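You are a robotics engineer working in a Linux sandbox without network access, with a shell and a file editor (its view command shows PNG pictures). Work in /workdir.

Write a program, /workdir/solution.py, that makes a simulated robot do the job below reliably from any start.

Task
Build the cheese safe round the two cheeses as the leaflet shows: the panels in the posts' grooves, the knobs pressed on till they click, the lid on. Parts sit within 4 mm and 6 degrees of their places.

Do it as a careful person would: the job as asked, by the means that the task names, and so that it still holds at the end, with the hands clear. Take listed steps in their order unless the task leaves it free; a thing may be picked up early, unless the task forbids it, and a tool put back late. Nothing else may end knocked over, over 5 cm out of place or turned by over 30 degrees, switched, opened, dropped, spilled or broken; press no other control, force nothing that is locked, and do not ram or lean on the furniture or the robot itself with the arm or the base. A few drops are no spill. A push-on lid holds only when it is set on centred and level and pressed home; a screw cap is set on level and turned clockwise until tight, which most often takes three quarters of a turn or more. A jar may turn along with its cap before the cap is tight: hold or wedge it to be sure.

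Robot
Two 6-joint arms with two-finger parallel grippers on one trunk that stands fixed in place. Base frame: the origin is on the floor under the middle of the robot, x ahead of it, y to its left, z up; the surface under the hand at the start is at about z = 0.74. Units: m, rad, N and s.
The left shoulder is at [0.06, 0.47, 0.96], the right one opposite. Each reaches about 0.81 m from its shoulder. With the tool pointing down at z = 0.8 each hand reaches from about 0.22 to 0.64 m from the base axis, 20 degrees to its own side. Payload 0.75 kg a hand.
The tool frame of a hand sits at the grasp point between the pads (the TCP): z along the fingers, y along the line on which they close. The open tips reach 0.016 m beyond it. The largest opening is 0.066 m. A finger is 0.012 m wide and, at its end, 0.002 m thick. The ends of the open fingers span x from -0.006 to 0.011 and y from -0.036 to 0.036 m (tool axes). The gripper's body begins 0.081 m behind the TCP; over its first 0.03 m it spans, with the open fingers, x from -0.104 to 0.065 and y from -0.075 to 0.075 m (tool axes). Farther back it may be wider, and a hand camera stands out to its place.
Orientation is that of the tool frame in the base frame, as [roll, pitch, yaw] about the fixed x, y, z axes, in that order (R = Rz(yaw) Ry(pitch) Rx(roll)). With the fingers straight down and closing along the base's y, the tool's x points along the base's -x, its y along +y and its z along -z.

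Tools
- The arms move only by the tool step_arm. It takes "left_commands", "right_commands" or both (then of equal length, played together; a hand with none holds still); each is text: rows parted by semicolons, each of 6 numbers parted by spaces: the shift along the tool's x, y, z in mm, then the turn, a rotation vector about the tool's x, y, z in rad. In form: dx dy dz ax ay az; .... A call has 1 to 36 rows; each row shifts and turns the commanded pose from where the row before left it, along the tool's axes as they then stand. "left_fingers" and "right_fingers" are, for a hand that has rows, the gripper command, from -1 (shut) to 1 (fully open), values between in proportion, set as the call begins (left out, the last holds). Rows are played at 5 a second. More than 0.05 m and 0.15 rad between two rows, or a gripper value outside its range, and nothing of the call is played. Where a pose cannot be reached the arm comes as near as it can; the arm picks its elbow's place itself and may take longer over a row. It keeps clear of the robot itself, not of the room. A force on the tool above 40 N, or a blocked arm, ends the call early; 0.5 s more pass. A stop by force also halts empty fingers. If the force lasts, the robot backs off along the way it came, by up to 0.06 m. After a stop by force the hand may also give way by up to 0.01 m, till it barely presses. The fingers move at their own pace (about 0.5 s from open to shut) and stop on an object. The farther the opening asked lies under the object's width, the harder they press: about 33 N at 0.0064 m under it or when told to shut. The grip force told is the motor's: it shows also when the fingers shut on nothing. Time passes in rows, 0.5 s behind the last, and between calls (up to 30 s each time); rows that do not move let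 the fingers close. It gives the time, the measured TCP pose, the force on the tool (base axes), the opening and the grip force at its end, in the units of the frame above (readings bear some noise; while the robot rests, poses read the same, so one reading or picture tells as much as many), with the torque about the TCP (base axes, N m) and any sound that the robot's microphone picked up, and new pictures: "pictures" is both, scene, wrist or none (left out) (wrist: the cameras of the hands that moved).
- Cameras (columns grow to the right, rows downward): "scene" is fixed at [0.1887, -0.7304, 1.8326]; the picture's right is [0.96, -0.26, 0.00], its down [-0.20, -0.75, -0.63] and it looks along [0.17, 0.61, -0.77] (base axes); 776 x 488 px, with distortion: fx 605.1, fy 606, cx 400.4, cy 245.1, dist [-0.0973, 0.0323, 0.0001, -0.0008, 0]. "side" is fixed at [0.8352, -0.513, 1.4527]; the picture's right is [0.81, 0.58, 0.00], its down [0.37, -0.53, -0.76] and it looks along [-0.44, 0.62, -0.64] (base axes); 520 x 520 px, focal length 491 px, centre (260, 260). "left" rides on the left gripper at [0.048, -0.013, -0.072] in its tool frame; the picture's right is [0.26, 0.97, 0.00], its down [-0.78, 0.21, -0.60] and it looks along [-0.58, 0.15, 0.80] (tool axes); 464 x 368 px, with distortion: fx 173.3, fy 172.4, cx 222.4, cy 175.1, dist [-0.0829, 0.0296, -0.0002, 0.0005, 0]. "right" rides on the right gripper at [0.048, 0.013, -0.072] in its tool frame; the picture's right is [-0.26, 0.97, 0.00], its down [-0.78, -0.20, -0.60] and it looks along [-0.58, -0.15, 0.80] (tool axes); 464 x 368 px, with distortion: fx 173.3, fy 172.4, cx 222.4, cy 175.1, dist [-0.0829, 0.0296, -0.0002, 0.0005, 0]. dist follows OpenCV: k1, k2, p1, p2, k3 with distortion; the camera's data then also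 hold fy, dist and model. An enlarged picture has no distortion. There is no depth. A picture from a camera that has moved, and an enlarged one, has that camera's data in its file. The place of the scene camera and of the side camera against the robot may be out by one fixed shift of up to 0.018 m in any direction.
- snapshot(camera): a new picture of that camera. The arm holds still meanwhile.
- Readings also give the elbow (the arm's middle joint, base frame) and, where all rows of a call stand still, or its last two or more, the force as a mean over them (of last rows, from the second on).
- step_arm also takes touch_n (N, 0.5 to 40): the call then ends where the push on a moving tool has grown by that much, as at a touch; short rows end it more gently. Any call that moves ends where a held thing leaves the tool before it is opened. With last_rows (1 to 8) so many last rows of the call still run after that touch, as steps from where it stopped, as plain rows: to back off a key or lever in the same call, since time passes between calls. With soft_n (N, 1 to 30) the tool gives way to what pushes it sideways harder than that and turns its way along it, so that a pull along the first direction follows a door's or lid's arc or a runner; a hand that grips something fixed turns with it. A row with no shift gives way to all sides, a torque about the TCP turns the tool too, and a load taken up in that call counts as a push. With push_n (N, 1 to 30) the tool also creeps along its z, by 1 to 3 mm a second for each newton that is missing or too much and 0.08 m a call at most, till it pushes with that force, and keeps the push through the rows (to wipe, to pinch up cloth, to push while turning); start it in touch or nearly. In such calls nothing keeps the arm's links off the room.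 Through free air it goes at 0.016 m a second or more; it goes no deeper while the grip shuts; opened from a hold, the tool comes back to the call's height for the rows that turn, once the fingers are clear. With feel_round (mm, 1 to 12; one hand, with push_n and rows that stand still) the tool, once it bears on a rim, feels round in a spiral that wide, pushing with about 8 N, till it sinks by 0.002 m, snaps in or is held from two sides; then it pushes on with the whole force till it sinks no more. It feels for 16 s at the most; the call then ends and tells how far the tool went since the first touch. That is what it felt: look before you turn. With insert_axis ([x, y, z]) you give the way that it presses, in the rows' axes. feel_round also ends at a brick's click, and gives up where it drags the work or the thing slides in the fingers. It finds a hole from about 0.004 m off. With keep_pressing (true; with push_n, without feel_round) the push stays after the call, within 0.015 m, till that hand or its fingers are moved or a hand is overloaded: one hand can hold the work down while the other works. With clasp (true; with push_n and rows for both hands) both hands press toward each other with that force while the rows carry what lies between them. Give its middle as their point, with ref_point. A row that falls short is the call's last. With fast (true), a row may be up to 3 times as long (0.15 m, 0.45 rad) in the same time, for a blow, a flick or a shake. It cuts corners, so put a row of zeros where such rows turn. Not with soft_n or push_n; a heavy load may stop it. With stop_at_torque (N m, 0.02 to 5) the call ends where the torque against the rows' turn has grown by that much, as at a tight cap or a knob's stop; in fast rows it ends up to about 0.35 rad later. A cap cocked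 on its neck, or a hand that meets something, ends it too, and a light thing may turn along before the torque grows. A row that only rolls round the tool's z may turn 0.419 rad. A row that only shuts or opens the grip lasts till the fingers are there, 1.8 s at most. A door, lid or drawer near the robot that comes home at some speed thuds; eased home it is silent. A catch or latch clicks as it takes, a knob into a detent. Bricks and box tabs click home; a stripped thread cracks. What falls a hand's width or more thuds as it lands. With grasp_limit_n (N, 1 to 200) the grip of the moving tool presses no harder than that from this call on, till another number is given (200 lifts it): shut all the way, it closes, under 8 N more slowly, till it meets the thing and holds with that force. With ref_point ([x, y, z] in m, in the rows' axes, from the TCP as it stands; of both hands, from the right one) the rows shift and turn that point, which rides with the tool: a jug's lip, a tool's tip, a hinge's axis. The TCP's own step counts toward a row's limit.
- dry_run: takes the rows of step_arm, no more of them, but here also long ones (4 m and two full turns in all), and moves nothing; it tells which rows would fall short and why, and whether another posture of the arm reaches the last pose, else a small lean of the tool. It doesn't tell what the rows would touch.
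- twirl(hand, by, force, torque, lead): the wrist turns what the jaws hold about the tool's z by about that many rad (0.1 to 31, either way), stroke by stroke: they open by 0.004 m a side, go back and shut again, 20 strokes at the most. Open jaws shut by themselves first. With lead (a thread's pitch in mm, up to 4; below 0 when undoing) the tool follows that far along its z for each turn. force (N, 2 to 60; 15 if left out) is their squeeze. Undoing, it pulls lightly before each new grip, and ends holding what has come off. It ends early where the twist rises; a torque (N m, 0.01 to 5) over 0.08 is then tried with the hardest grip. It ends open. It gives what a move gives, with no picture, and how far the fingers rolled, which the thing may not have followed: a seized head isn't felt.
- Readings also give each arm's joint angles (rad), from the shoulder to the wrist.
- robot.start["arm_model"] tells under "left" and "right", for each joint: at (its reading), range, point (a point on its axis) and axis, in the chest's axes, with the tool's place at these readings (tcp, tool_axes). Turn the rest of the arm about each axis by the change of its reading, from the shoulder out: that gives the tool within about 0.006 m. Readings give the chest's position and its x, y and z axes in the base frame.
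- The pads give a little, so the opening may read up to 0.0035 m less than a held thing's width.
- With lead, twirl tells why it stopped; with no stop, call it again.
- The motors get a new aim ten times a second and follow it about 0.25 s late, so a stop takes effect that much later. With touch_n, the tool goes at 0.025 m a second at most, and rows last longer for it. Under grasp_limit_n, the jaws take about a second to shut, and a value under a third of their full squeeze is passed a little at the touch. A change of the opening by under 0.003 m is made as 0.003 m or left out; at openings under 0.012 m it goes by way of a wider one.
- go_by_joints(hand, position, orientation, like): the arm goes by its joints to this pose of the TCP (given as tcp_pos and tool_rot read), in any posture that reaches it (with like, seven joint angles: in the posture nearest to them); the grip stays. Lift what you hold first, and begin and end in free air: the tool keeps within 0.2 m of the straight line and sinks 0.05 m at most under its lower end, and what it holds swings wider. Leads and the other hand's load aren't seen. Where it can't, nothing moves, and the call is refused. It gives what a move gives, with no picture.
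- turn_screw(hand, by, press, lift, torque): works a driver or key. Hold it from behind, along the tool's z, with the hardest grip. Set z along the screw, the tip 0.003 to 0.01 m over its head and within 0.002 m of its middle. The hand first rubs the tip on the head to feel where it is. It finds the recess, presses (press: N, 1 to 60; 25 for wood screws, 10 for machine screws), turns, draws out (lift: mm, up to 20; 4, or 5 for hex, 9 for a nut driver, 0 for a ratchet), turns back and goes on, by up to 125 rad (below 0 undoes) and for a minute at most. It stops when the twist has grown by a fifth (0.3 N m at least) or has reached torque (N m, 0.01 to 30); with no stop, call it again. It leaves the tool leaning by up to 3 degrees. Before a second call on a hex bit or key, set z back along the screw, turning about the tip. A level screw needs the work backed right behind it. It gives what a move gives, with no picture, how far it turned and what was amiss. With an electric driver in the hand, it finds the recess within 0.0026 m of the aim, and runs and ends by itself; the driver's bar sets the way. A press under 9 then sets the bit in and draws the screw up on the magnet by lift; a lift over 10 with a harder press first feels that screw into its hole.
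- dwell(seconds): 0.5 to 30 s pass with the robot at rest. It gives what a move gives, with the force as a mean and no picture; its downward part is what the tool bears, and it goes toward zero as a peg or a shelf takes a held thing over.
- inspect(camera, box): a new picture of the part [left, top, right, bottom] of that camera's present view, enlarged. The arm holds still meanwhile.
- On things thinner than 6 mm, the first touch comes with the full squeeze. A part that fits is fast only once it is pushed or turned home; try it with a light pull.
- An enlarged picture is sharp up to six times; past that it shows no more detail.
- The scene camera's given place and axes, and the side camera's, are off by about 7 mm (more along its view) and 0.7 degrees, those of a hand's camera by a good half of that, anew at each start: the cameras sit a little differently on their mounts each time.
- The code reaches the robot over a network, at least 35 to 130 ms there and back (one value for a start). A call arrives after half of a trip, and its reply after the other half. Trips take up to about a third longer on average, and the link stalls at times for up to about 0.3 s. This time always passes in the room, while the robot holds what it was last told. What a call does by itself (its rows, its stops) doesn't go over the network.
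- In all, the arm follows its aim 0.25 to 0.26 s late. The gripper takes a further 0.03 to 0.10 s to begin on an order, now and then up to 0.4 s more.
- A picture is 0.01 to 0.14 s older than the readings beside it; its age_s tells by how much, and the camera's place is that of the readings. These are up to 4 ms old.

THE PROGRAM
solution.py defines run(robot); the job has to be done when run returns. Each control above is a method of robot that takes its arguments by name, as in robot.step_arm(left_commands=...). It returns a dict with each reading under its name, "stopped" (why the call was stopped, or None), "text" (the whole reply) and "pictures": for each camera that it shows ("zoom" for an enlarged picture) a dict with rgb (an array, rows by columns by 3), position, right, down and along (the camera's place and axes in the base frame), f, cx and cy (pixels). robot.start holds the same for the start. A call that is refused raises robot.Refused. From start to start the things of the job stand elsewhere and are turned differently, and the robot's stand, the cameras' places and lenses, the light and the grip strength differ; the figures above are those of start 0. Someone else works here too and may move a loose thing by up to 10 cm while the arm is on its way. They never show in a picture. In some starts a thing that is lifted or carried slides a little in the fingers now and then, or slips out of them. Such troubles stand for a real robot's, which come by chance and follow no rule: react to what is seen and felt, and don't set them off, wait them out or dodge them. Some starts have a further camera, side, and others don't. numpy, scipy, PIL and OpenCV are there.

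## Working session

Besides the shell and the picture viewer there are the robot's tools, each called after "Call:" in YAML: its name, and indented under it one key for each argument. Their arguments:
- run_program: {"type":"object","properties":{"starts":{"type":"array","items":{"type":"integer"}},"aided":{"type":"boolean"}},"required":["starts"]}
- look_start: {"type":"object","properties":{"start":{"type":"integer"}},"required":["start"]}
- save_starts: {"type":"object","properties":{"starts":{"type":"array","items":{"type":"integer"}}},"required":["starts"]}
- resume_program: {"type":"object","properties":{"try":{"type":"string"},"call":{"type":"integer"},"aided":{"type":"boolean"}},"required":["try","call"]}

Start 0 reads:
t: 0.0
left_tcp_pos: [0.4642, 0.3076, 0.9868]
left_tool_rot: [3.136, -0.011, 3.14]
left_contact_force: [0.2, 0.9, 0.3]
left_wrist_torque: [0.0, 0.0, 0.0]
left_gripper_width: 0.066
left_gripper_force: 0.1
left_joint angles: [0.382, 0.284, 0.0, 1.435, 0.0, 1.435, 0.38]
left_elbow: [0.1909, 0.4168, 1.231]
right_tcp_pos: [0.3439, -0.0814, 1.0214]
right_tool_rot: [-3.133, -0.011, -3.14]
right_contact_force: [0.3, -0.2, 0.6]
right_wrist_torque: [-0.01, -0.03, 0.03]
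right_gripper_width: 0.066
right_gripper_force: 0.0
right_joint angles: [0.939, 0.45, 0.0, 1.063, 0.003, 1.641, 0.935]
right_elbow: [0.1688, -0.321, 1.2041]
chest position: [-0.0, 0.0001, 0.9599]
chest axes: [[1.0, 0.0, 0.0], [0.0, 1.0, 0.0], [0.0, 0.0, 1.0]]
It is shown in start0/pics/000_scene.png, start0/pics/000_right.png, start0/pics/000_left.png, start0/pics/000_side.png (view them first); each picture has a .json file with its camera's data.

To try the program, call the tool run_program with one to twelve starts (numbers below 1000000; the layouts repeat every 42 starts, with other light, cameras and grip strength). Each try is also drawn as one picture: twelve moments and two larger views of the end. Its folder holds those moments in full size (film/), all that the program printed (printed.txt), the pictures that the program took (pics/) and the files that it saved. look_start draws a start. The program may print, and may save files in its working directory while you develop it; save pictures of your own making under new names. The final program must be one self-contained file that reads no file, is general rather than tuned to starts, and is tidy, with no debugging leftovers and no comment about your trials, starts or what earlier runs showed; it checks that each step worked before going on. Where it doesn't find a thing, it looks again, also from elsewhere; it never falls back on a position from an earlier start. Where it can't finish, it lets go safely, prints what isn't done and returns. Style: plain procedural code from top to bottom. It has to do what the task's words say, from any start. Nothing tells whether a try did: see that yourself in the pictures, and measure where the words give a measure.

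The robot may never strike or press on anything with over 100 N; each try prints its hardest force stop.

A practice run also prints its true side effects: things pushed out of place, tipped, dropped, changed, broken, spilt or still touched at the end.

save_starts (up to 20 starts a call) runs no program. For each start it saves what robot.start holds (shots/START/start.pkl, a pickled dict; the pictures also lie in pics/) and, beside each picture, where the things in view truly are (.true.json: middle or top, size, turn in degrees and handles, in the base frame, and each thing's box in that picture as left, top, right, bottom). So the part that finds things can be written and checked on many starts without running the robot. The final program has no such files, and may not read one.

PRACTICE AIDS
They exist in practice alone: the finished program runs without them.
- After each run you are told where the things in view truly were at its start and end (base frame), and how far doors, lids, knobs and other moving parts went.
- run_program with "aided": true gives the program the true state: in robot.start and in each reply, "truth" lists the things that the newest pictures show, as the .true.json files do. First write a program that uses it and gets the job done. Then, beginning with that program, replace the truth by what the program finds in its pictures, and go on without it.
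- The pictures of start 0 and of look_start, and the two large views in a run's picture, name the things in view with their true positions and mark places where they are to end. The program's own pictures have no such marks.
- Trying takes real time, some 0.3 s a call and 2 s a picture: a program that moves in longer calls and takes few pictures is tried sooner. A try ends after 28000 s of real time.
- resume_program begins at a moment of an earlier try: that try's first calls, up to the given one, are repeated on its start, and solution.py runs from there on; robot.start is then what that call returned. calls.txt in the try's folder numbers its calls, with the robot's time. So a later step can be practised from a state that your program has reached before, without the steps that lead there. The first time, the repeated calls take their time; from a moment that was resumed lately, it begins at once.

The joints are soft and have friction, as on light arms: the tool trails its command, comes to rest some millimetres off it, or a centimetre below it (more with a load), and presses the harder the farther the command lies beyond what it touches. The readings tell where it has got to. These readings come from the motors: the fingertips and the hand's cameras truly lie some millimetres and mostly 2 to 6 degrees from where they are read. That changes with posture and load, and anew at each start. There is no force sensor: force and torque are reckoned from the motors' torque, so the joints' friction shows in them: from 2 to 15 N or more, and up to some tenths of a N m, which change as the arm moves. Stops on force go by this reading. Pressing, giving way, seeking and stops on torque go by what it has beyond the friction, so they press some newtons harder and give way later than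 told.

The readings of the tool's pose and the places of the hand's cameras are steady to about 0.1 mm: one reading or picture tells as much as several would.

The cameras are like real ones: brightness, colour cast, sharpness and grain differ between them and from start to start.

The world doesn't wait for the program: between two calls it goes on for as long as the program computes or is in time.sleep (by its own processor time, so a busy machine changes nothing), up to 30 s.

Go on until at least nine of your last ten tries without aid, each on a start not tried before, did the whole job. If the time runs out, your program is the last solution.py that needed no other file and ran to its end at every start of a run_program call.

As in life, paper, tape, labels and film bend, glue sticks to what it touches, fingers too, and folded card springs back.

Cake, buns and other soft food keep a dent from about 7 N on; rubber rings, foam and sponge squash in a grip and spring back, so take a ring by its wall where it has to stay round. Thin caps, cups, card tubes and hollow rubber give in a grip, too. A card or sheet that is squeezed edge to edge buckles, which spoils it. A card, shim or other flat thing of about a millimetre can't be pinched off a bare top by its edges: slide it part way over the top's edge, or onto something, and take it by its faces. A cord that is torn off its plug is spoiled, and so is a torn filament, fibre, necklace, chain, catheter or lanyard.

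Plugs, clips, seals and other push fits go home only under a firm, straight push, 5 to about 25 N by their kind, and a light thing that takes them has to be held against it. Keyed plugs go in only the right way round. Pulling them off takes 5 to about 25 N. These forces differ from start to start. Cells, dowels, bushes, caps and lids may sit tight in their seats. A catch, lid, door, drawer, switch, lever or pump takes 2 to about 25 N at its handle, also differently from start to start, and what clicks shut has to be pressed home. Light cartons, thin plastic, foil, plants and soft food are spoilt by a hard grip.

```bash
cd /workdir; ls -laR . | head -50; nproc; free -g; python3 -c "import numpy, scipy, cv2, PIL; print(numpy.__version__, scipy.__version__, cv2.__version__, PIL.__version__)"; python3 --version; pip list 2>/dev/null
```

```text
.:
total 16
drwxr-xr-x  4 agent agent 4096 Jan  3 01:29 .
drwxr-xr-x 22 root  root  4096 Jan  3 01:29 ..
drwxr-xr-x  2 agent agent 4096 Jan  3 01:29 pics
drwxr-xr-x  3 agent agent 4096 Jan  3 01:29 start0

./pics:
total 8
drwxr-xr-x 2 agent agent 4096 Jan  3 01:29 .
drwxr-xr-x 4 agent agent 4096 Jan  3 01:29 ..

./start0:
total 12
drwxr-xr-x 3 agent agent 4096 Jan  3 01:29 .
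drwxr-xr-x 4 agent agent 4096 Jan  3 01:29 ..
drwxr-xr-x 2 agent agent 4096 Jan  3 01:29 pics

./start0/pics:
total 1564
drwxr-xr-x 2 agent agent   4096 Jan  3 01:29 .
drwxr-xr-x 3 agent agent   4096 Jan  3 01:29 ..
-rw-r--r-- 1 agent agent    275 Jan  1  1970 000_left.json
-rw-r--r-- 1 agent agent 290118 Jan  1  1970 000_left.png
-rw-r--r-- 1 agent agent    277 Jan  1  1970 000_right.json
-rw-r--r-- 1 agent agent 265395 Jan  1  1970 000_right.png
-rw-r--r-- 1 agent agent    277 Jan  1  1970 000_scene.json
-rw-r--r-- 1 agent agent 560307 Jan  1  1970 000_scene.png
-rw-r--r-- 1 agent agent    194 Jan  1  1970 000_side.json
-rw-r--r-- 1 agent agent 457508 Jan  1  1970 000_side.png
2
               total        used        free      shared  buff/cache   available
Mem:               3           0           3           0           0           3
Swap:              0           0           0
2.3.5 1.16.1 4.12.0 12.3.0
Python 3.13.15
```

View /workdir/start0/pics/000_scene.png

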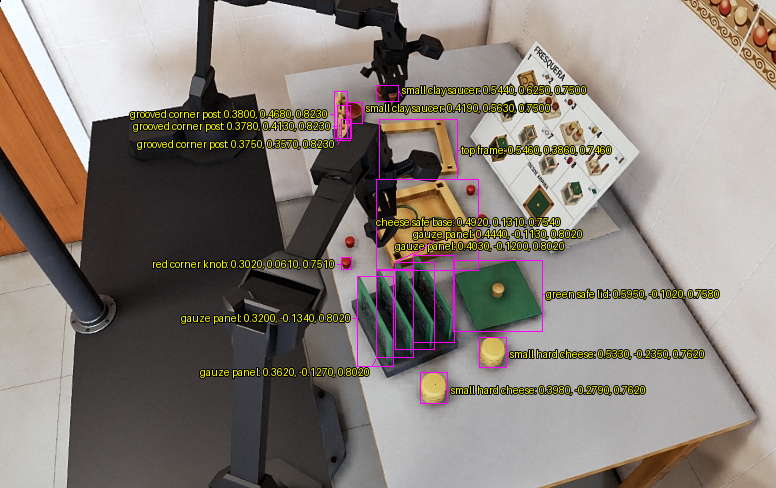

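View /workdir/start0/pics/000_right.png

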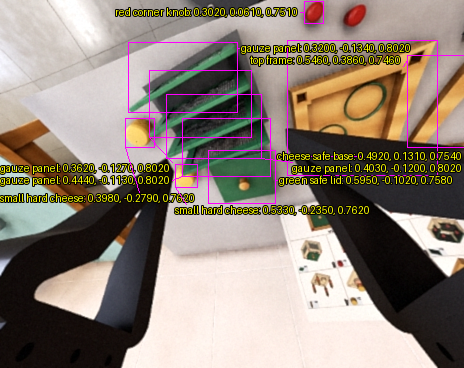

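View /workdir/start0/pics/000_left.png

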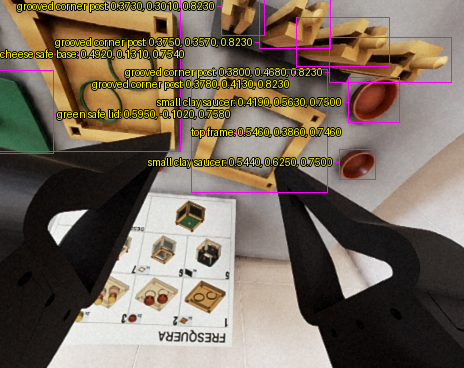

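View /workdir/start0/pics/000_side.png

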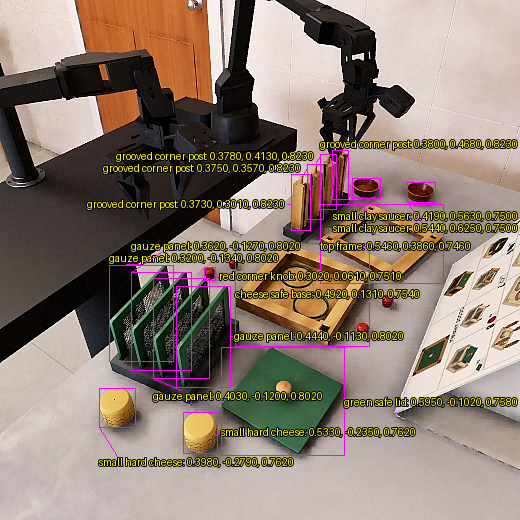

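Call:
save_starts:
  starts: [0,1,2,3,4,5,6,7,8,9,10,11,12,13,14,15,16,17,18,19]

```text
shots/0: start.pkl, pics/000_scene.true.json, pics/000_right.true.json, pics/000_left.true.json, pics/000_side.true.json
shots/1: start.pkl, pics/000_scene.true.json, pics/000_right.true.json, pics/000_left.true.json, pics/000_side.true.json
shots/2: start.pkl, pics/000_scene.true.json, pics/000_right.true.json, pics/000_left.true.json, pics/000_side.true.json
shots/3: start.pkl, pics/000_scene.true.json, pics/000_right.true.json, pics/000_left.true.json, pics/000_side.true.json
shots/4: start.pkl, pics/000_scene.true.json, pics/000_right.true.json, pics/000_left.true.json, pics/000_side.true.json
shots/5: start.pkl, pics/000_scene.true.json, pics/000_right.true.json, pics/000_left.true.json, pics/000_side.true.json
shots/6: start.pkl, pics/000_scene.true.json, pics/000_right.true.json, pics/000_left.true.json, pics/000_side.true.json
shots/7: start.pkl, pics/000_scene.true.json, pics/000_right.true.json, pics/000_left.true.json, pics/000_side.true.json
shots/8: start.pkl, pics/000_scene.true.json, pics/000_right.true.json, pics/000_left.true.json, pics/000_side.true.json
shots/9: start.pkl, pics/000_scene.true.json, pics/000_right.true.json, pics/000_left.true.json, pics/000_side.true.json
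shots/10: start.pkl, pics/000_scene.true.json, pics/000_right.true.json, pics/000_left.true.json, pics/000_side.true.json
shots/11: start.pkl, pics/000_scene.true.json, pics/000_right.true.json, pics/000_left.true.json, pics/000_side.true.json
shots/12: start.pkl, pics/000_scene.true.json, pics/000_right.true.json, pics/000_left.true.json, pics/000_side.true.json
shots/13: start.pkl, pics/000_scene.true.json, pics/000_right.true.json, pics/000_left.true.json, pics/000_side.true.json
shots/14: start.pkl, pics/000_scene.true.json, pics/000_right.true.json, pics/000_left.true.json, pics/000_side.true.json
shots/15: start.pkl, pics/000_scene.true.json, pics/000_right.true.json, pics/000_left.true.json, pics/000_side.true.json
shots/16: start.pkl, pics/000_scene.true.json, pics/000_right.true.json, pics/000_left.true.json, pics/000_side.true.json
shots/17: start.pkl, pics/000_scene.true.json, pics/000_right.true.json, pics/000_left.true.json, pics/000_side.true.json
shots/18: start.pkl, pics/000_scene.true.json, pics/000_right.true.json, pics/000_left.true.json, pics/000_side.true.json
shots/19: start.pkl, pics/000_scene.true.json, pics/000_right.true.json, pics/000_left.true.json, pics/000_side.true.json
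```

```bash
cd /workdir; cat start0/pics/*.json; ls shots/0 shots/0/pics
```

```text
{"position": [0.418, 0.2935, 1.059], "right": [-0.2551, 0.9669, 0.0071], "down": [0.7828, 0.2021, 0.5885], "along": [0.5676, 0.1557, -0.8084], "f": 173.3, "cx": 222.4, "cy": 175.1, "fy": 172.4, "dist": [-0.0829, 0.0296, -0.0002, 0.0005, 0], "model": "radial", "age_s": 0.038}{"position": [0.296, -0.07, 1.0952], "right": [0.2524, 0.9676, -0.0119], "down": [0.7825, -0.1969, 0.5907], "along": [0.5692, -0.1584, -0.8068], "f": 173.3, "cx": 222.4, "cy": 175.1, "fy": 172.4, "dist": [-0.0829, 0.0296, -0.0002, 0.0005, 0], "model": "radial", "age_s": 0.031}{"position": [0.1887, -0.7304, 1.8326], "right": [0.9646, -0.2638, 0.0], "down": [-0.2042, -0.7467, -0.6331], "along": [0.167, 0.6107, -0.7741], "f": 605.1, "cx": 400.4, "cy": 245.1, "fy": 606.0, "dist": [-0.0973, 0.0323, 0.0001, -0.0008, 0], "model": "radial", "age_s": 0.037}{"position": [0.8352, -0.513, 1.4527], "right": [0.815, 0.5795, 0.0], "down": [0.3735, -0.5253, -0.7645], "along": [-0.443, 0.6231, -0.6446], "f": 491.1, "cx": 260.0, "cy": 260.0, "age_s": 0.04}shots/0:
pics
start.pkl

shots/0/pics:
000_left.json
000_left.png
000_left.true.json
000_right.json
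000_right.png
000_right.true.json
000_scene.json
000_scene.png
000_scene.true.json
000_side.json
000_side.png
000_side.true.json
```

```bash
cd /workdir; python3 -c "
import json,pickle
for c in ['scene','side','left','right']:
    d=json.load(open(f'shots/0/pics/000_{c}.true.json'))
    print(c, type(d))
    if isinstance(d,dict):
        for k,v in d.items():
            if isinstance(v,list):
                for x in v: print('  ',k,x)
            else: print('  ',k,v)
    else:
        for x in d: print('  ',x)
s=pickle.load(open('shots/0/start.pkl','rb'))
for k,v in s.items():
    if k=='pictures':
        for c,p in v.items(): print(c,{a:(b if a!='rgb' else b.shape) for a,b in p.items()})
    else: print(k,repr(v))
"
```

```text
scene <class 'dict'>
   time_s 0.0
   things {'name': 'cheese safe base', 'centre': [0.492, 0.131, 0.754], 'size': [0.2, 0.2, 0.028], 'yaw': -85.0, 'tilt': 0, 'foot_top_z': [0.74, 0.768], 'box': [376, 179, 478, 270]}
   things {'name': 'grooved corner post', 'centre': [0.38, 0.468, 0.823], 'size': [0.026, 0.026, 0.156], 'yaw': -93.0, 'tilt': 0, 'foot_top_z': [0.745, 0.901], 'box': [334, 91, 347, 138]}
   things {'name': 'grooved corner post', 'centre': [0.378, 0.413, 0.823], 'size': [0.026, 0.026, 0.156], 'yaw': 177.0, 'tilt': 0, 'foot_top_z': [0.745, 0.901], 'box': [337, 105, 350, 140]}
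   things {'name': 'grooved corner post', 'centre': [0.375, 0.357, 0.823], 'size': [0.026, 0.026, 0.156], 'yaw': 177.0, 'tilt': 0, 'foot_top_z': [0.745, 0.901], 'box': [341, 119, 351, 138]}
   things {'name': 'grooved corner post', 'centre': [0.373, 0.301, 0.823], 'size': [0.026, 0.026, 0.156], 'yaw': -3.0, 'tilt': 0, 'foot_top_z': [0.745, 0.901]}
   things {'name': 'gauze panel', 'centre': [0.32, -0.134, 0.802], 'size': [0.157, 0.006, 0.115], 'yaw': -80.0, 'tilt': 0, 'foot_top_z': [0.745, 0.86], 'box': [357, 276, 393, 366]}
   things {'name': 'gauze panel', 'centre': [0.362, -0.127, 0.802], 'size': [0.157, 0.006, 0.115], 'yaw': -80.0, 'tilt': 0, 'foot_top_z': [0.745, 0.86], 'box': [376, 269, 413, 357]}
   things {'name': 'gauze panel', 'centre': [0.403, -0.12, 0.802], 'size': [0.157, 0.006, 0.115], 'yaw': -80.0, 'tilt': 0, 'foot_top_z': [0.745, 0.86], 'box': [395, 262, 434, 349]}
   things {'name': 'gauze panel', 'centre': [0.444, -0.113, 0.802], 'size': [0.157, 0.006, 0.115], 'yaw': -80.0, 'tilt': 0, 'foot_top_z': [0.745, 0.86], 'box': [413, 255, 454, 342]}
   things {'name': 'small clay saucer', 'centre': [0.419, 0.563, 0.75], 'size': [0.072, 0.07, 0.021], 'yaw': -66.0, 'tilt': 0, 'foot_top_z': [0.74, 0.761], 'box': [346, 102, 362, 123]}
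   things {'name': 'small hard cheese', 'centre': [0.398, -0.279, 0.762], 'size': [0.049, 0.049, 0.044], 'yaw': -89.0, 'tilt': 0, 'foot_top_z': [0.74, 0.784], 'box': [420, 372, 447, 403]}
   things {'name': 'small clay saucer', 'centre': [0.544, 0.625, 0.75], 'size': [0.072, 0.07, 0.021], 'yaw': -128.0, 'tilt': 0, 'foot_top_z': [0.74, 0.761], 'box': [376, 85, 398, 101]}
   things {'name': 'small hard cheese', 'centre': [0.533, -0.235, 0.762], 'size': [0.049, 0.049, 0.044], 'yaw': 165.0, 'tilt': 0, 'foot_top_z': [0.74, 0.784], 'box': [479, 337, 506, 367]}
   things {'name': 'top frame', 'centre': [0.546, 0.386, 0.746], 'size': [0.2, 0.2, 0.012], 'yaw': 82.0, 'tilt': 0, 'foot_top_z': [0.74, 0.752], 'box': [379, 119, 457, 179]}
   things {'name': 'green safe lid', 'centre': [0.595, -0.102, 0.758], 'size': [0.147, 0.147, 0.037], 'yaw': -89.0, 'tilt': 0, 'foot_top_z': [0.74, 0.777], 'box': [453, 260, 542, 331]}
   things {'name': 'red corner knob', 'centre': [0.302, 0.061, 0.751], 'size': [0.022, 0.022, 0.022], 'yaw': -39.0, 'tilt': 0, 'foot_top_z': [0.74, 0.762], 'box': [341, 257, 351, 269]}
side <class 'dict'>
   time_s 0.0
   things {'name': 'cheese safe base', 'centre': [0.492, 0.131, 0.754], 'size': [0.2, 0.2, 0.028], 'yaw': -85.0, 'tilt': 0, 'foot_top_z': [0.74, 0.768], 'box': [235, 243, 369, 346]}
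   things {'name': 'grooved corner post', 'centre': [0.38, 0.468, 0.823], 'size': [0.026, 0.026, 0.156], 'yaw': -93.0, 'tilt': 0, 'foot_top_z': [0.745, 0.901], 'box': [332, 150, 348, 199]}
   things {'name': 'grooved corner post', 'centre': [0.378, 0.413, 0.823], 'size': [0.026, 0.026, 0.156], 'yaw': 177.0, 'tilt': 0, 'foot_top_z': [0.745, 0.901], 'box': [320, 154, 336, 209]}
   things {'name': 'grooved corner post', 'centre': [0.375, 0.357, 0.823], 'size': [0.026, 0.026, 0.156], 'yaw': 177.0, 'tilt': 0, 'foot_top_z': [0.745, 0.901], 'box': [307, 164, 323, 219]}
   things {'name': 'grooved corner post', 'centre': [0.373, 0.301, 0.823], 'size': [0.026, 0.026, 0.156], 'yaw': -3.0, 'tilt': 0, 'foot_top_z': [0.745, 0.901], 'box': [291, 174, 310, 230]}
   things {'name': 'gauze panel', 'centre': [0.32, -0.134, 0.802], 'size': [0.157, 0.006, 0.115], 'yaw': -80.0, 'tilt': 0, 'foot_top_z': [0.745, 0.86], 'box': [109, 265, 173, 361]}
   things {'name': 'gauze panel', 'centre': [0.362, -0.127, 0.802], 'size': [0.157, 0.006, 0.115], 'yaw': -80.0, 'tilt': 0, 'foot_top_z': [0.745, 0.86], 'box': [131, 272, 191, 370]}
   things {'name': 'gauze panel', 'centre': [0.403, -0.12, 0.802], 'size': [0.157, 0.006, 0.115], 'yaw': -80.0, 'tilt': 0, 'foot_top_z': [0.745, 0.86], 'box': [153, 278, 209, 378]}
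   things {'name': 'gauze panel', 'centre': [0.444, -0.113, 0.802], 'size': [0.157, 0.006, 0.115], 'yaw': -80.0, 'tilt': 0, 'foot_top_z': [0.745, 0.86], 'box': [176, 286, 230, 387]}
   things {'name': 'small clay saucer', 'centre': [0.419, 0.563, 0.75], 'size': [0.072, 0.07, 0.021], 'yaw': -66.0, 'tilt': 0, 'foot_top_z': [0.74, 0.761], 'box': [352, 178, 380, 198]}
   things {'name': 'small hard cheese', 'centre': [0.398, -0.279, 0.762], 'size': [0.049, 0.049, 0.044], 'yaw': -89.0, 'tilt': 0, 'foot_top_z': [0.74, 0.784], 'box': [99, 388, 135, 427]}
   things {'name': 'small clay saucer', 'centre': [0.544, 0.625, 0.75], 'size': [0.072, 0.07, 0.021], 'yaw': -128.0, 'tilt': 0, 'foot_top_z': [0.74, 0.761], 'box': [407, 182, 435, 202]}
   things {'name': 'small hard cheese', 'centre': [0.533, -0.235, 0.762], 'size': [0.049, 0.049, 0.044], 'yaw': 165.0, 'tilt': 0, 'foot_top_z': [0.74, 0.784], 'box': [183, 412, 217, 453]}
   things {'name': 'top frame', 'centre': [0.546, 0.386, 0.746], 'size': [0.2, 0.2, 0.012], 'yaw': 82.0, 'tilt': 0, 'foot_top_z': [0.74, 0.752], 'box': [320, 204, 443, 283]}
   things {'name': 'green safe lid', 'centre': [0.595, -0.102, 0.758], 'size': [0.147, 0.147, 0.037], 'yaw': -89.0, 'tilt': 0, 'foot_top_z': [0.74, 0.777], 'box': [221, 347, 344, 455]}
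   things {'name': 'red corner knob', 'centre': [0.302, 0.061, 0.751], 'size': [0.022, 0.022, 0.022], 'yaw': -39.0, 'tilt': 0, 'foot_top_z': [0.74, 0.762], 'box': [204, 267, 215, 280]}
left <class 'dict'>
   time_s 0.0
   things {'name': 'cheese safe base', 'centre': [0.492, 0.131, 0.754], 'size': [0.2, 0.2, 0.028], 'yaw': -85.0, 'tilt': 0, 'foot_top_z': [0.74, 0.768], 'box': [-23, -38, 180, 151]}
   things {'name': 'grooved corner post', 'centre': [0.38, 0.468, 0.823], 'size': [0.026, 0.026, 0.156], 'yaw': -93.0, 'tilt': 0, 'foot_top_z': [0.745, 0.901], 'box': [329, 37, 451, 82]}
   things {'name': 'grooved corner post', 'centre': [0.378, 0.413, 0.823], 'size': [0.026, 0.026, 0.156], 'yaw': 177.0, 'tilt': 0, 'foot_top_z': [0.745, 0.901], 'box': [296, 17, 389, 66]}
   things {'name': 'grooved corner post', 'centre': [0.375, 0.357, 0.823], 'size': [0.026, 0.026, 0.156], 'yaw': 177.0, 'tilt': 0, 'foot_top_z': [0.745, 0.901], 'box': [259, -8, 330, 48]}
   things {'name': 'grooved corner post', 'centre': [0.373, 0.301, 0.823], 'size': [0.026, 0.026, 0.156], 'yaw': -3.0, 'tilt': 0, 'foot_top_z': [0.745, 0.901], 'box': [221, -19, 264, 35]}
   things {'name': 'gauze panel', 'centre': [0.32, -0.134, 0.802], 'size': [0.157, 0.006, 0.115], 'yaw': -80.0, 'tilt': 0, 'foot_top_z': [0.745, 0.86]}
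   things {'name': 'gauze panel', 'centre': [0.362, -0.127, 0.802], 'size': [0.157, 0.006, 0.115], 'yaw': -80.0, 'tilt': 0, 'foot_top_z': [0.745, 0.86]}
   things {'name': 'gauze panel', 'centre': [0.403, -0.12, 0.802], 'size': [0.157, 0.006, 0.115], 'yaw': -80.0, 'tilt': 0, 'foot_top_z': [0.745, 0.86]}
   things {'name': 'gauze panel', 'centre': [0.444, -0.113, 0.802], 'size': [0.157, 0.006, 0.115], 'yaw': -80.0, 'tilt': 0, 'foot_top_z': [0.745, 0.86]}
   things {'name': 'small clay saucer', 'centre': [0.419, 0.563, 0.75], 'size': [0.072, 0.07, 0.021], 'yaw': -66.0, 'tilt': 0, 'foot_top_z': [0.74, 0.761], 'box': [348, 77, 399, 122]}
   things {'name': 'small hard cheese', 'centre': [0.398, -0.279, 0.762], 'size': [0.049, 0.049, 0.044], 'yaw': -89.0, 'tilt': 0, 'foot_top_z': [0.74, 0.784]}
   things {'name': 'small clay saucer', 'centre': [0.544, 0.625, 0.75], 'size': [0.072, 0.07, 0.021], 'yaw': -128.0, 'tilt': 0, 'foot_top_z': [0.74, 0.761], 'box': [339, 149, 375, 179]}
   things {'name': 'small hard cheese', 'centre': [0.533, -0.235, 0.762], 'size': [0.049, 0.049, 0.044], 'yaw': 165.0, 'tilt': 0, 'foot_top_z': [0.74, 0.784]}
   things {'name': 'top frame', 'centre': [0.546, 0.386, 0.746], 'size': [0.2, 0.2, 0.012], 'yaw': 82.0, 'tilt': 0, 'foot_top_z': [0.74, 0.752], 'box': [191, 69, 327, 192]}
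   things {'name': 'green safe lid', 'centre': [0.595, -0.102, 0.758], 'size': [0.147, 0.147, 0.037], 'yaw': -89.0, 'tilt': 0, 'foot_top_z': [0.74, 0.777], 'box': [-29, 70, 53, 153]}
   things {'name': 'red corner knob', 'centre': [0.302, 0.061, 0.751], 'size': [0.022, 0.022, 0.022], 'yaw': -39.0, 'tilt': 0, 'foot_top_z': [0.74, 0.762]}
right <class 'dict'>
   time_s 0.0
   things {'name': 'cheese safe base', 'centre': [0.492, 0.131, 0.754], 'size': [0.2, 0.2, 0.028], 'yaw': -85.0, 'tilt': 0, 'foot_top_z': [0.74, 0.768], 'box': [287, 40, 437, 175]}
   things {'name': 'grooved corner post', 'centre': [0.38, 0.468, 0.823], 'size': [0.026, 0.026, 0.156], 'yaw': -93.0, 'tilt': 0, 'foot_top_z': [0.745, 0.901]}
   things {'name': 'grooved corner post', 'centre': [0.378, 0.413, 0.823], 'size': [0.026, 0.026, 0.156], 'yaw': 177.0, 'tilt': 0, 'foot_top_z': [0.745, 0.901]}
   things {'name': 'grooved corner post', 'centre': [0.375, 0.357, 0.823], 'size': [0.026, 0.026, 0.156], 'yaw': 177.0, 'tilt': 0, 'foot_top_z': [0.745, 0.901]}
   things {'name': 'grooved corner post', 'centre': [0.373, 0.301, 0.823], 'size': [0.026, 0.026, 0.156], 'yaw': -3.0, 'tilt': 0, 'foot_top_z': [0.745, 0.901]}
   things {'name': 'gauze panel', 'centre': [0.32, -0.134, 0.802], 'size': [0.157, 0.006, 0.115], 'yaw': -80.0, 'tilt': 0, 'foot_top_z': [0.745, 0.86], 'box': [128, 42, 237, 112]}
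   things {'name': 'gauze panel', 'centre': [0.362, -0.127, 0.802], 'size': [0.157, 0.006, 0.115], 'yaw': -80.0, 'tilt': 0, 'foot_top_z': [0.745, 0.86], 'box': [149, 70, 251, 137]}
   things {'name': 'gauze panel', 'centre': [0.403, -0.12, 0.802], 'size': [0.157, 0.006, 0.115], 'yaw': -80.0, 'tilt': 0, 'foot_top_z': [0.745, 0.86], 'box': [166, 94, 261, 158]}
   things {'name': 'gauze panel', 'centre': [0.444, -0.113, 0.802], 'size': [0.157, 0.006, 0.115], 'yaw': -80.0, 'tilt': 0, 'foot_top_z': [0.745, 0.86], 'box': [182, 118, 270, 176]}
   things {'name': 'small clay saucer', 'centre': [0.419, 0.563, 0.75], 'size': [0.072, 0.07, 0.021], 'yaw': -66.0, 'tilt': 0, 'foot_top_z': [0.74, 0.761]}
   things {'name': 'small hard cheese', 'centre': [0.398, -0.279, 0.762], 'size': [0.049, 0.049, 0.044], 'yaw': -89.0, 'tilt': 0, 'foot_top_z': [0.74, 0.784], 'box': [125, 118, 154, 147]}
   things {'name': 'small clay saucer', 'centre': [0.544, 0.625, 0.75], 'size': [0.072, 0.07, 0.021], 'yaw': -128.0, 'tilt': 0, 'foot_top_z': [0.74, 0.761]}
   things {'name': 'small hard cheese', 'centre': [0.533, -0.235, 0.762], 'size': [0.049, 0.049, 0.044], 'yaw': 165.0, 'tilt': 0, 'foot_top_z': [0.74, 0.784], 'box': [175, 164, 197, 187]}
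   things {'name': 'top frame', 'centre': [0.546, 0.386, 0.746], 'size': [0.2, 0.2, 0.012], 'yaw': 82.0, 'tilt': 0, 'foot_top_z': [0.74, 0.752], 'box': [407, 55, 477, 147]}
   things {'name': 'green safe lid', 'centre': [0.595, -0.102, 0.758], 'size': [0.147, 0.147, 0.037], 'yaw': -89.0, 'tilt': 0, 'foot_top_z': [0.74, 0.777], 'box': [208, 150, 275, 203]}
   things {'name': 'red corner knob', 'centre': [0.302, 0.061, 0.751], 'size': [0.022, 0.022, 0.022], 'yaw': -39.0, 'tilt': 0, 'foot_top_z': [0.74, 0.762], 'box': [304, 1, 323, 23]}
stopped None
text 't: 0.0\nleft_tcp_pos: [0.4642, 0.3076, 0.9868]\nleft_tool_rot: [3.136, -0.011, 3.14]\nleft_contact_force: [0.2, 0.9, 0.3]\nleft_wrist_torque: [0.0, 0.0, 0.0]\nleft_gripper_width: 0.066\nleft_gripper_force: 0.1\nleft_joint angles: [0.382, 0.284, 0.0, 1.435, 0.0, 1.435, 0.38]\nleft_elbow: [0.1909, 0.4168, 1.231]\nright_tcp_pos: [0.3439, -0.0814, 1.0214]\nright_tool_rot: [-3.133, -0.011, -3.14]\nright_contact_force: [0.3, -0.2, 0.6]\nright_wrist_torque: [-0.01, -0.03, 0.03]\nright_gripper_width: 0.066\nright_gripper_force: 0.0\nright_joint angles: [0.939, 0.45, 0.0, 1.063, 0.003, 1.641, 0.935]\nright_elbow: [0.1688, -0.321, 1.2041]\nchest position: [-0.0, 0.0001, 0.9599]\nchest axes: [[1.0, 0.0, 0.0], [0.0, 1.0, 0.0], [0.0, 0.0, 1.0]]'
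t 0.0
left_tcp_pos [0.4642, 0.3076, 0.9868]
left_tool_rot [3.136, -0.011, 3.14]
left_contact_force [0.2, 0.9, 0.3]
left_wrist_torque [0.0, 0.0, 0.0]
left_gripper_width 0.066
left_gripper_force 0.1
left_joint angles [0.382, 0.284, 0.0, 1.435, 0.0, 1.435, 0.38]
left_elbow [0.1909, 0.4168, 1.231]
right_tcp_pos [0.3439, -0.0814, 1.0214]
right_tool_rot [-3.133, -0.011, -3.14]
right_contact_force [0.3, -0.2, 0.6]
right_wrist_torque [-0.01, -0.03, 0.03]
right_gripper_width 0.066
right_gripper_force 0.0
right_joint angles [0.939, 0.45, 0.0, 1.063, 0.003, 1.641, 0.935]
right_elbow [0.1688, -0.321, 1.2041]
chest position [-0.0, 0.0001, 0.9599]
chest axes [[1.0, 0.0, 0.0], [0.0, 1.0, 0.0], [0.0, 0.0, 1.0]]
scene {'position': array([ 0.1887, -0.7304,  1.8326]), 'right': array([ 0.9646, -0.2638,  0.    ]), 'down': array([-0.2042, -0.7467, -0.6331]), 'along': array([ 0.167 ,  0.6107, -0.7741]), 'f': 605.1, 'cx': 400.4, 'cy': 245.1, 'fy': 606.0, 'dist': array([-0.0973,  0.0323,  0.0001, -0.0008,  0.    ]), 'model': 'radial', 'age_s': 0.037, 'rgb': (488, 776, 3)}
right {'position': array([ 0.296 , -0.07  ,  1.0952]), 'right': array([ 0.2524,  0.9676, -0.0119]), 'down': array([ 0.7825, -0.1969,  0.5907]), 'along': array([ 0.5692, -0.1584, -0.8068]), 'f': 173.3, 'cx': 222.4, 'cy': 175.1, 'fy': 172.4, 'dist': array([-0.0829,  0.0296, -0.0002,  0.0005,  0.    ]), 'model': 'radial', 'age_s': 0.031, 'rgb': (368, 464, 3)}
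left {'position': array([0.418 , 0.2935, 1.059 ]), 'right': array([-0.2551,  0.9669,  0.0071]), 'down': array([0.7828, 0.2021, 0.5885]), 'along': array([ 0.5676,  0.1557, -0.8084]), 'f': 173.3, 'cx': 222.4, 'cy': 175.1, 'fy': 172.4, 'dist': array([-0.0829,  0.0296, -0.0002,  0.0005,  0.    ]), 'model': 'radial', 'age_s': 0.038, 'rgb': (368, 464, 3)}
side {'position': array([ 0.8352, -0.513 ,  1.4527]), 'right': array([0.815 , 0.5795, 0.    ]), 'down': array([ 0.3735, -0.5253, -0.7645]), 'along': array([-0.443 ,  0.6231, -0.6446]), 'f': 491.1, 'cx': 260.0, 'cy': 260.0, 'age_s': 0.04, 'rgb': (520, 520, 3)}
arm_model {'left': {'at': [0.38223, 0.28519, 0.0, 1.43518, -0.00052, 1.43449, 0.37978], 'range': [[-3.05433, 3.05433], [-1.81514, 1.22173], [0.0, 0.0], [0.03491, 3.10669], [-3.05433, 3.05433], [-1.8326, 2.19911], [-3.05433, 3.05433]], 'point': [[0.06, 0.47, -0.0481], [0.06, 0.47, 0.0], [0.06, 0.47, 0.0], [0.1913, 0.4172, 0.2711], [0.3748, 0.3434, 0.2414], [0.4666, 0.3065, 0.2265], [0.4653, 0.3071, 0.1217]], 'axis': [[0.0, 0.0, -1.0], [0.3731, 0.9278, 0.0], [0.0, 0.0, 0.0], [0.3731, 0.9278, 0.0], [-0.9175, 0.3689, 0.1489], [0.3732, 0.9278, 0.0006], [0.012, -0.0055, 0.9999]], 'slides': [False, False, False, False, False, False, False], 'tcp': [0.4642, 0.3076, 0.0267], 'tool_axes': [[-0.9999, 0.0017, 0.0112], [0.0018, 1.0, 0.0054], [-0.0112, 0.0055, -0.9999]]}, 'right': {'at': [0.93864, 0.45082, 0.0, 1.06273, 0.00314, 1.64131, 0.9355], 'range': [[-3.05433, 3.05433], [-1.81514, 1.22173], [0.0, 0.0], [0.03491, 3.10669], [-3.05433, 3.05433], [-1.8326, 2.19911], [-3.05433, 3.05433]], 'point': [[0.06, -0.47, -0.048], [0.06, -0.47, 0.0], [0.06, -0.47, 0.0], [0.1689, -0.3213, 0.2441], [0.2869, -0.1602, 0.2555], [0.3459, -0.0797, 0.2612], [0.3448, -0.0806, 0.1565]], 'axis': [[0.0,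 0.0, 1.0], [-0.8067, 0.5909, 0.0], [0.0, 0.0, 0.0], [-0.8067, 0.5909, 0.0], [0.5899, 0.8054, 0.0572], [-0.8068, 0.5908, 0.0032], [-0.0104, -0.0088, -0.9999]], 'slides': [False, False, False, False, False, False, False], 'tcp': [0.3439, -0.0814, 0.0615], 'tool_axes': [[-1.0, -0.0026, 0.0096], [-0.0026, 1.0, -0.0087], [-0.0096, -0.0088, -0.9999]]}}
```

View /workdir/shots/0/pics/000_side.png

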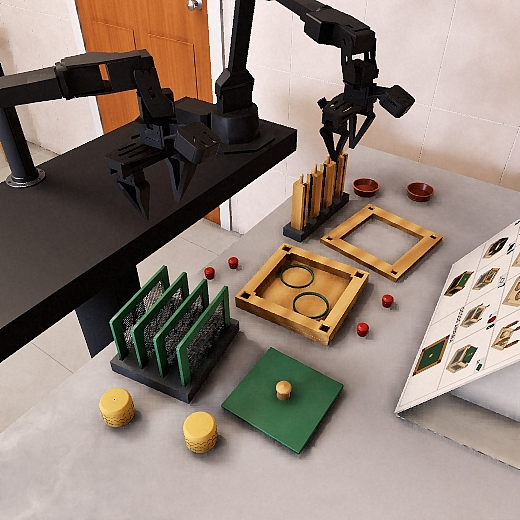

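Call:
save_starts:
  starts: [20,21,22,23,24,25,26,27,28,29,30,31,32,33,34,35,36,37,38,39]

```text
shots/20: start.pkl, pics/000_scene.true.json, pics/000_right.true.json, pics/000_left.true.json, pics/000_side.true.json
shots/21: start.pkl, pics/000_scene.true.json, pics/000_right.true.json, pics/000_left.true.json, pics/000_side.true.json
shots/22: start.pkl, pics/000_scene.true.json, pics/000_right.true.json, pics/000_left.true.json, pics/000_side.true.json
shots/23: start.pkl, pics/000_scene.true.json, pics/000_right.true.json, pics/000_left.true.json, pics/000_side.true.json
shots/24: start.pkl, pics/000_scene.true.json, pics/000_right.true.json, pics/000_left.true.json, pics/000_side.true.json
shots/25: start.pkl, pics/000_scene.true.json, pics/000_right.true.json, pics/000_left.true.json, pics/000_side.true.json
shots/26: start.pkl, pics/000_scene.true.json, pics/000_right.true.json, pics/000_left.true.json, pics/000_side.true.json
shots/27: start.pkl, pics/000_scene.true.json, pics/000_right.true.json, pics/000_left.true.json, pics/000_side.true.json
shots/28: start.pkl, pics/000_scene.true.json, pics/000_right.true.json, pics/000_left.true.json, pics/000_side.true.json
shots/29: start.pkl, pics/000_scene.true.json, pics/000_right.true.json, pics/000_left.true.json, pics/000_side.true.json
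shots/30: start.pkl, pics/000_scene.true.json, pics/000_right.true.json, pics/000_left.true.json, pics/000_side.true.json
shots/31: start.pkl, pics/000_scene.true.json, pics/000_right.true.json, pics/000_left.true.json, pics/000_side.true.json
shots/32: start.pkl, pics/000_scene.true.json, pics/000_right.true.json, pics/000_left.true.json, pics/000_side.true.json
shots/33: start.pkl, pics/000_scene.true.json, pics/000_right.true.json, pics/000_left.true.json, pics/000_side.true.json
shots/34: start.pkl, pics/000_scene.true.json, pics/000_right.true.json, pics/000_left.true.json, pics/000_side.true.json
shots/35: start.pkl, pics/000_scene.true.json, pics/000_right.true.json, pics/000_left.true.json, pics/000_side.true.json
shots/36: start.pkl, pics/000_scene.true.json, pics/000_right.true.json, pics/000_left.true.json, pics/000_side.true.json
shots/37: start.pkl, pics/000_scene.true.json, pics/000_right.true.json, pics/000_left.true.json, pics/000_side.true.json
shots/38: start.pkl, pics/000_scene.true.json, pics/000_right.true.json, pics/000_left.true.json, pics/000_side.true.json
shots/39: start.pkl, pics/000_scene.true.json, pics/000_right.true.json, pics/000_left.true.json, pics/000_side.true.json
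```

```bash
cd /workdir; mkdir -p dev; cat > dev/mont.py <<'EOF'
import sys,cv2,numpy as np
def montage(ims,cols,out=None,labels=None):
    h=max(i.shape[0] for i in ims); w=max(i.shape[1] for i in ims)
    rows=(len(ims)+cols-1)//cols
    M=np.zeros((rows*h,cols*w,3),np.uint8)
    for k,i in enumerate(ims):
        r,c=divmod(k,cols); M[r*h:r*h+i.shape[0],c*w:c*w+i.shape[1]]=i
        if labels: cv2.putText(M,str(labels[k]),(c*w+4,r*h+16),cv2.FONT_HERSHEY_SIMPLEX,0.55,(255,0,255),2)
    if out: cv2.imwrite(out,M)
    return M
if __name__=='__main__':
    out=sys.argv[1]; cols=int(sys.argv[2]); sc=float(sys.argv[3]); fs=sys.argv[4:]
    ims=[cv2.resize(cv2.imread(f),None,fx=sc,fy=sc,interpolation=cv2.INTER_AREA if sc<1 else cv2.INTER_CUBIC) for f in fs]
    montage(ims,cols,out,[f.split('/')[-1][:-4] for f in fs])
EOF
python3 - <<'EOF'
import sys; sys.path.insert(0,'dev')
from mont import *
import json,os,pickle
ims=[cv2.imread(f'shots/{s}/pics/000_scene.png')[20:450,200:740] for s in range(1,10)]
montage(ims,3,'dev/m1.png',list(range(1,10)))
for s in range(40):
    d=json.load(open(f'shots/{s}/pics/000_scene.true.json'))['things']
    st=pickle.load(open(f'shots/{s}/start.pkl','rb'))
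    def f(n): return ' '.join(f"({t['centre'][0]:.2f},{t['centre'][1]:.2f},{t['yaw']:.0f})" for t in d if t['name']==n)
    print(s,list(st['pictures']),'base',f('cheese safe base'),'frame',f('top frame'),'lid',f('green safe lid'),'knob',f('red corner knob'), d[0]['foot_top_z'],st['chest position'])
EOF
```

```text
0 ['scene', 'right', 'left', 'side'] base (0.49,0.13,-85) frame (0.55,0.39,82) lid (0.59,-0.10,-89) knob (0.30,0.06,-39) [0.74, 0.768] [-0.0, 0.0001, 0.9599]
1 ['scene', 'right', 'left', 'side'] base (0.55,0.20,-84) frame (0.55,0.45,-98) lid (0.59,-0.06,88) knob (0.40,0.31,-136) [0.74, 0.768] [-0.0002, -0.0, 0.9602]
2 ['scene', 'right', 'left', 'side'] base (0.49,0.15,-80) frame (0.56,0.39,4) lid (0.59,-0.08,-7) knob (0.34,0.16,-149) [0.74, 0.768] [-0.0, -0.0001, 0.9601]
3 ['scene', 'right', 'left', 'side'] base (0.50,0.10,-9) frame (0.54,0.36,-88) lid (0.62,-0.24,-111) knob (0.28,0.27,15) [0.74, 0.768] [-0.0002, 0.0, 0.96]
4 ['scene', 'right', 'left', 'side'] base (0.48,0.17,-91) frame (0.56,0.40,-88) lid (0.63,-0.20,-1) knob (0.33,0.27,-97) [0.74, 0.768] [0.0002, 0.0001, 0.9601]
5 ['scene', 'right', 'left', 'side'] base (0.44,0.05,-90) frame (0.54,0.33,-87) lid (0.58,-0.29,169) knob (0.63,0.11,167) [0.74, 0.768] [0.0001, 0.0002, 0.9599]
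6 ['scene', 'right', 'left', 'side'] base (0.52,0.15,93) frame (0.50,0.39,-88) lid (0.58,-0.08,-90) knob (0.33,0.18,-125) [0.74, 0.768] [0.0, 0.0001, 0.96]
7 ['scene', 'right', 'left', 'side'] base (0.49,0.18,-98) frame (0.54,0.46,-92) lid (0.58,-0.03,-90) knob (0.30,0.22,-92) [0.74, 0.768] [-0.0001, -0.0, 0.96]
8 ['scene', 'right', 'left', 'side'] base (0.49,0.14,-91) frame (0.55,0.39,-86) lid (0.63,-0.10,-1) knob (0.36,0.16,-92) [0.74, 0.768] [0.0, -0.0002, 0.96]
9 ['scene', 'right', 'left', 'side'] base (0.47,0.16,-90) frame (0.58,0.40,-92) lid (0.59,-0.05,101) knob (0.34,0.25,-91) [0.74, 0.768] [0.0, 0.0001, 0.96]
10 ['scene', 'right', 'left', 'side'] base (0.50,0.20,-89) frame (0.53,0.49,-93) lid (0.58,-0.02,-91) knob (0.29,0.53,157) [0.74, 0.768] [-0.0001, 0.0, 0.9601]
11 ['scene', 'right', 'left', 'side'] base (0.49,0.04,-81) frame (0.53,0.28,-95) lid (0.57,-0.17,-88) knob (0.34,0.16,-128) [0.74, 0.768] [-0.0001, 0.0, 0.96]
12 ['scene', 'right', 'left', 'side'] base (0.49,0.10,87) frame (0.50,0.33,-175) lid (0.54,-0.12,-87) knob (0.35,0.18,34) [0.74, 0.768] [-0.0, -0.0001, 0.9601]
13 ['scene', 'right', 'left', 'side'] base (0.49,0.11,-90) frame (0.54,0.34,-91) lid (0.59,-0.15,-87) knob (0.35,0.13,127) [0.74, 0.768] [-0.0001, 0.0001, 0.96]
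14 ['scene', 'right', 'left', 'side'] base (0.50,0.00,-91) frame (0.55,0.25,5) lid (0.59,-0.25,-112) knob (0.35,0.05,99) [0.74, 0.768] [0.0, -0.0001, 0.9601]
15 ['scene', 'right', 'left', 'side'] base (0.49,0.06,-91) frame (0.53,0.29,-89) lid (0.69,-0.26,-5) knob (0.62,-0.01,159) [0.74, 0.768] [0.0002, 0.0001, 0.9599]
16 ['scene', 'right', 'left', 'side'] base (0.50,0.15,-91) frame (0.53,0.39,-89) lid (0.58,-0.20,89) knob (0.31,0.22,80) [0.74, 0.768] [0.0001, 0.0, 0.96]
17 ['scene', 'right', 'left', 'side'] base (0.57,0.14,-87) frame (0.60,0.38,-86) lid (0.65,-0.19,-73) knob (0.46,0.38,-16) [0.74, 0.768] [-0.0, -0.0, 0.96]
18 ['scene', 'right', 'left', 'side'] base (0.54,0.05,-88) frame (0.51,0.29,172) lid (0.56,-0.15,-91) knob (0.35,0.07,88) [0.74, 0.768] [-0.0, -0.0001, 0.9601]
19 ['scene', 'right', 'left', 'side'] base (0.55,0.00,-87) frame (0.57,0.24,-6) lid (0.67,-0.27,78) knob (0.36,0.02,-136) [0.74, 0.768] [0.0, 0.0001, 0.9601]
20 ['scene', 'right', 'left', 'side'] base (0.50,0.24,-95) frame (0.51,0.50,-3) lid (0.59,-0.01,-72) knob (0.35,0.25,-70) [0.74, 0.768] [-0.0, -0.0002, 0.96]
21 ['scene', 'right', 'left', 'side'] base (0.56,0.01,-88) frame (0.60,0.32,-98) lid (0.63,-0.26,1) knob (0.37,0.10,-48) [0.74, 0.768] [-0.0002, 0.0001, 0.9601]
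22 ['scene', 'right', 'left', 'side'] base (0.51,0.04,-88) frame (0.53,0.28,99) lid (0.57,-0.17,-86) knob (0.49,0.44,39) [0.74, 0.768] [0.0001, -0.0, 0.9599]
23 ['scene', 'right', 'left', 'side'] base (0.55,0.14,9) frame (0.55,0.40,-95) lid (0.58,-0.09,-87) knob (0.39,0.13,123) [0.74, 0.768] [-0.0, 0.0002, 0.96]
24 ['scene', 'right', 'left', 'side'] base (0.47,0.17,-97) frame (0.69,0.43,108) lid (0.58,-0.10,-90) knob (0.35,0.58,-21) [0.74, 0.768] [-0.0, -0.0001, 0.96]
25 ['scene', 'right', 'left', 'side'] base (0.47,0.04,-88) frame (0.56,0.27,-91) lid (0.60,-0.17,-106) knob (0.41,0.45,-119) [0.74, 0.768] [0.0002, 0.0, 0.9599]
26 ['scene', 'right', 'left', 'side'] base (0.49,0.15,-90) frame (0.52,0.44,93) lid (0.57,-0.06,-98) knob (0.49,0.30,78) [0.74, 0.768] [0.0, -0.0001, 0.9599]
27 ['scene', 'right', 'left', 'side'] base (0.50,0.01,-98) frame (0.55,0.28,-80) lid (0.58,-0.34,0) knob (0.29,0.32,93) [0.74, 0.768] [0.0001, -0.0001, 0.96]
28 ['scene', 'right', 'left', 'side'] base (0.48,0.04,-94) frame (0.54,0.29,-72) lid (0.60,-0.19,-4) knob (0.31,0.10,-94) [0.74, 0.768] [-0.0001, -0.0001, 0.96]
29 ['scene', 'right', 'left', 'side'] base (0.54,0.05,-93) frame (0.57,0.29,-90) lid (0.57,-0.19,-173) knob (0.32,0.10,85) [0.74, 0.768] [-0.0001, -0.0, 0.96]
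30 ['scene', 'right', 'left', 'side'] base (0.47,0.14,-89) frame (0.62,0.41,95) lid (0.62,-0.05,-89) knob (0.35,0.29,6) [0.74, 0.768] [-0.0, -0.0002, 0.96]
31 ['scene', 'right', 'left', 'side'] base (0.43,0.08,-93) frame (0.52,0.36,-86) lid (0.53,-0.13,-90) knob (0.29,0.12,-101) [0.74, 0.768] [0.0002, -0.0, 0.9601]
32 ['scene', 'right', 'left', 'side'] base (0.47,0.15,-88) frame (0.56,0.39,-99) lid (0.65,-0.20,5) knob (0.31,0.40,61) [0.74, 0.768] [0.0001, -0.0001, 0.9599]
33 ['scene', 'right', 'left', 'side'] base (0.44,0.10,-90) frame (0.50,0.35,-90) lid (0.70,-0.19,-4) knob (0.31,0.12,91) [0.74, 0.768] [0.0001, 0.0, 0.9601]
34 ['scene', 'right', 'left', 'side'] base (0.48,0.16,-91) frame (0.56,0.38,88) lid (0.61,-0.10,-110) knob (0.34,0.18,-104) [0.74, 0.768] [-0.0, -0.0001, 0.96]
35 ['scene', 'right', 'left', 'side'] base (0.48,0.03,-88) frame (0.53,0.29,-90) lid (0.64,-0.19,-83) knob (0.32,0.10,-73) [0.74, 0.768] [-0.0002, -0.0002, 0.9601]
36 ['scene', 'right', 'left', 'side'] base (0.50,0.16,-96) frame (0.53,0.39,-90) lid (0.59,-0.10,-78) knob (0.35,0.16,-117) [0.74, 0.768] [0.0001, 0.0002, 0.96]
37 ['scene', 'right', 'left', 'side'] base (0.49,0.15,-85) frame (0.53,0.40,-89) lid (0.59,-0.07,-91) knob (0.30,0.07,-114) [0.74, 0.768] [-0.0, -0.0001, 0.96]
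38 ['scene', 'right', 'left', 'side'] base (0.51,0.12,-93) frame (0.52,0.35,-94) lid (0.61,-0.14,-92) knob (0.35,0.23,118) [0.74, 0.768] [0.0, -0.0001, 0.9601]
39 ['scene', 'right', 'left', 'side'] base (0.48,0.17,-94) frame (0.53,0.39,-90) lid (0.62,-0.03,-90) knob (0.29,0.36,-59) [0.74, 0.768] [0.0002, -0.0, 0.96]
```

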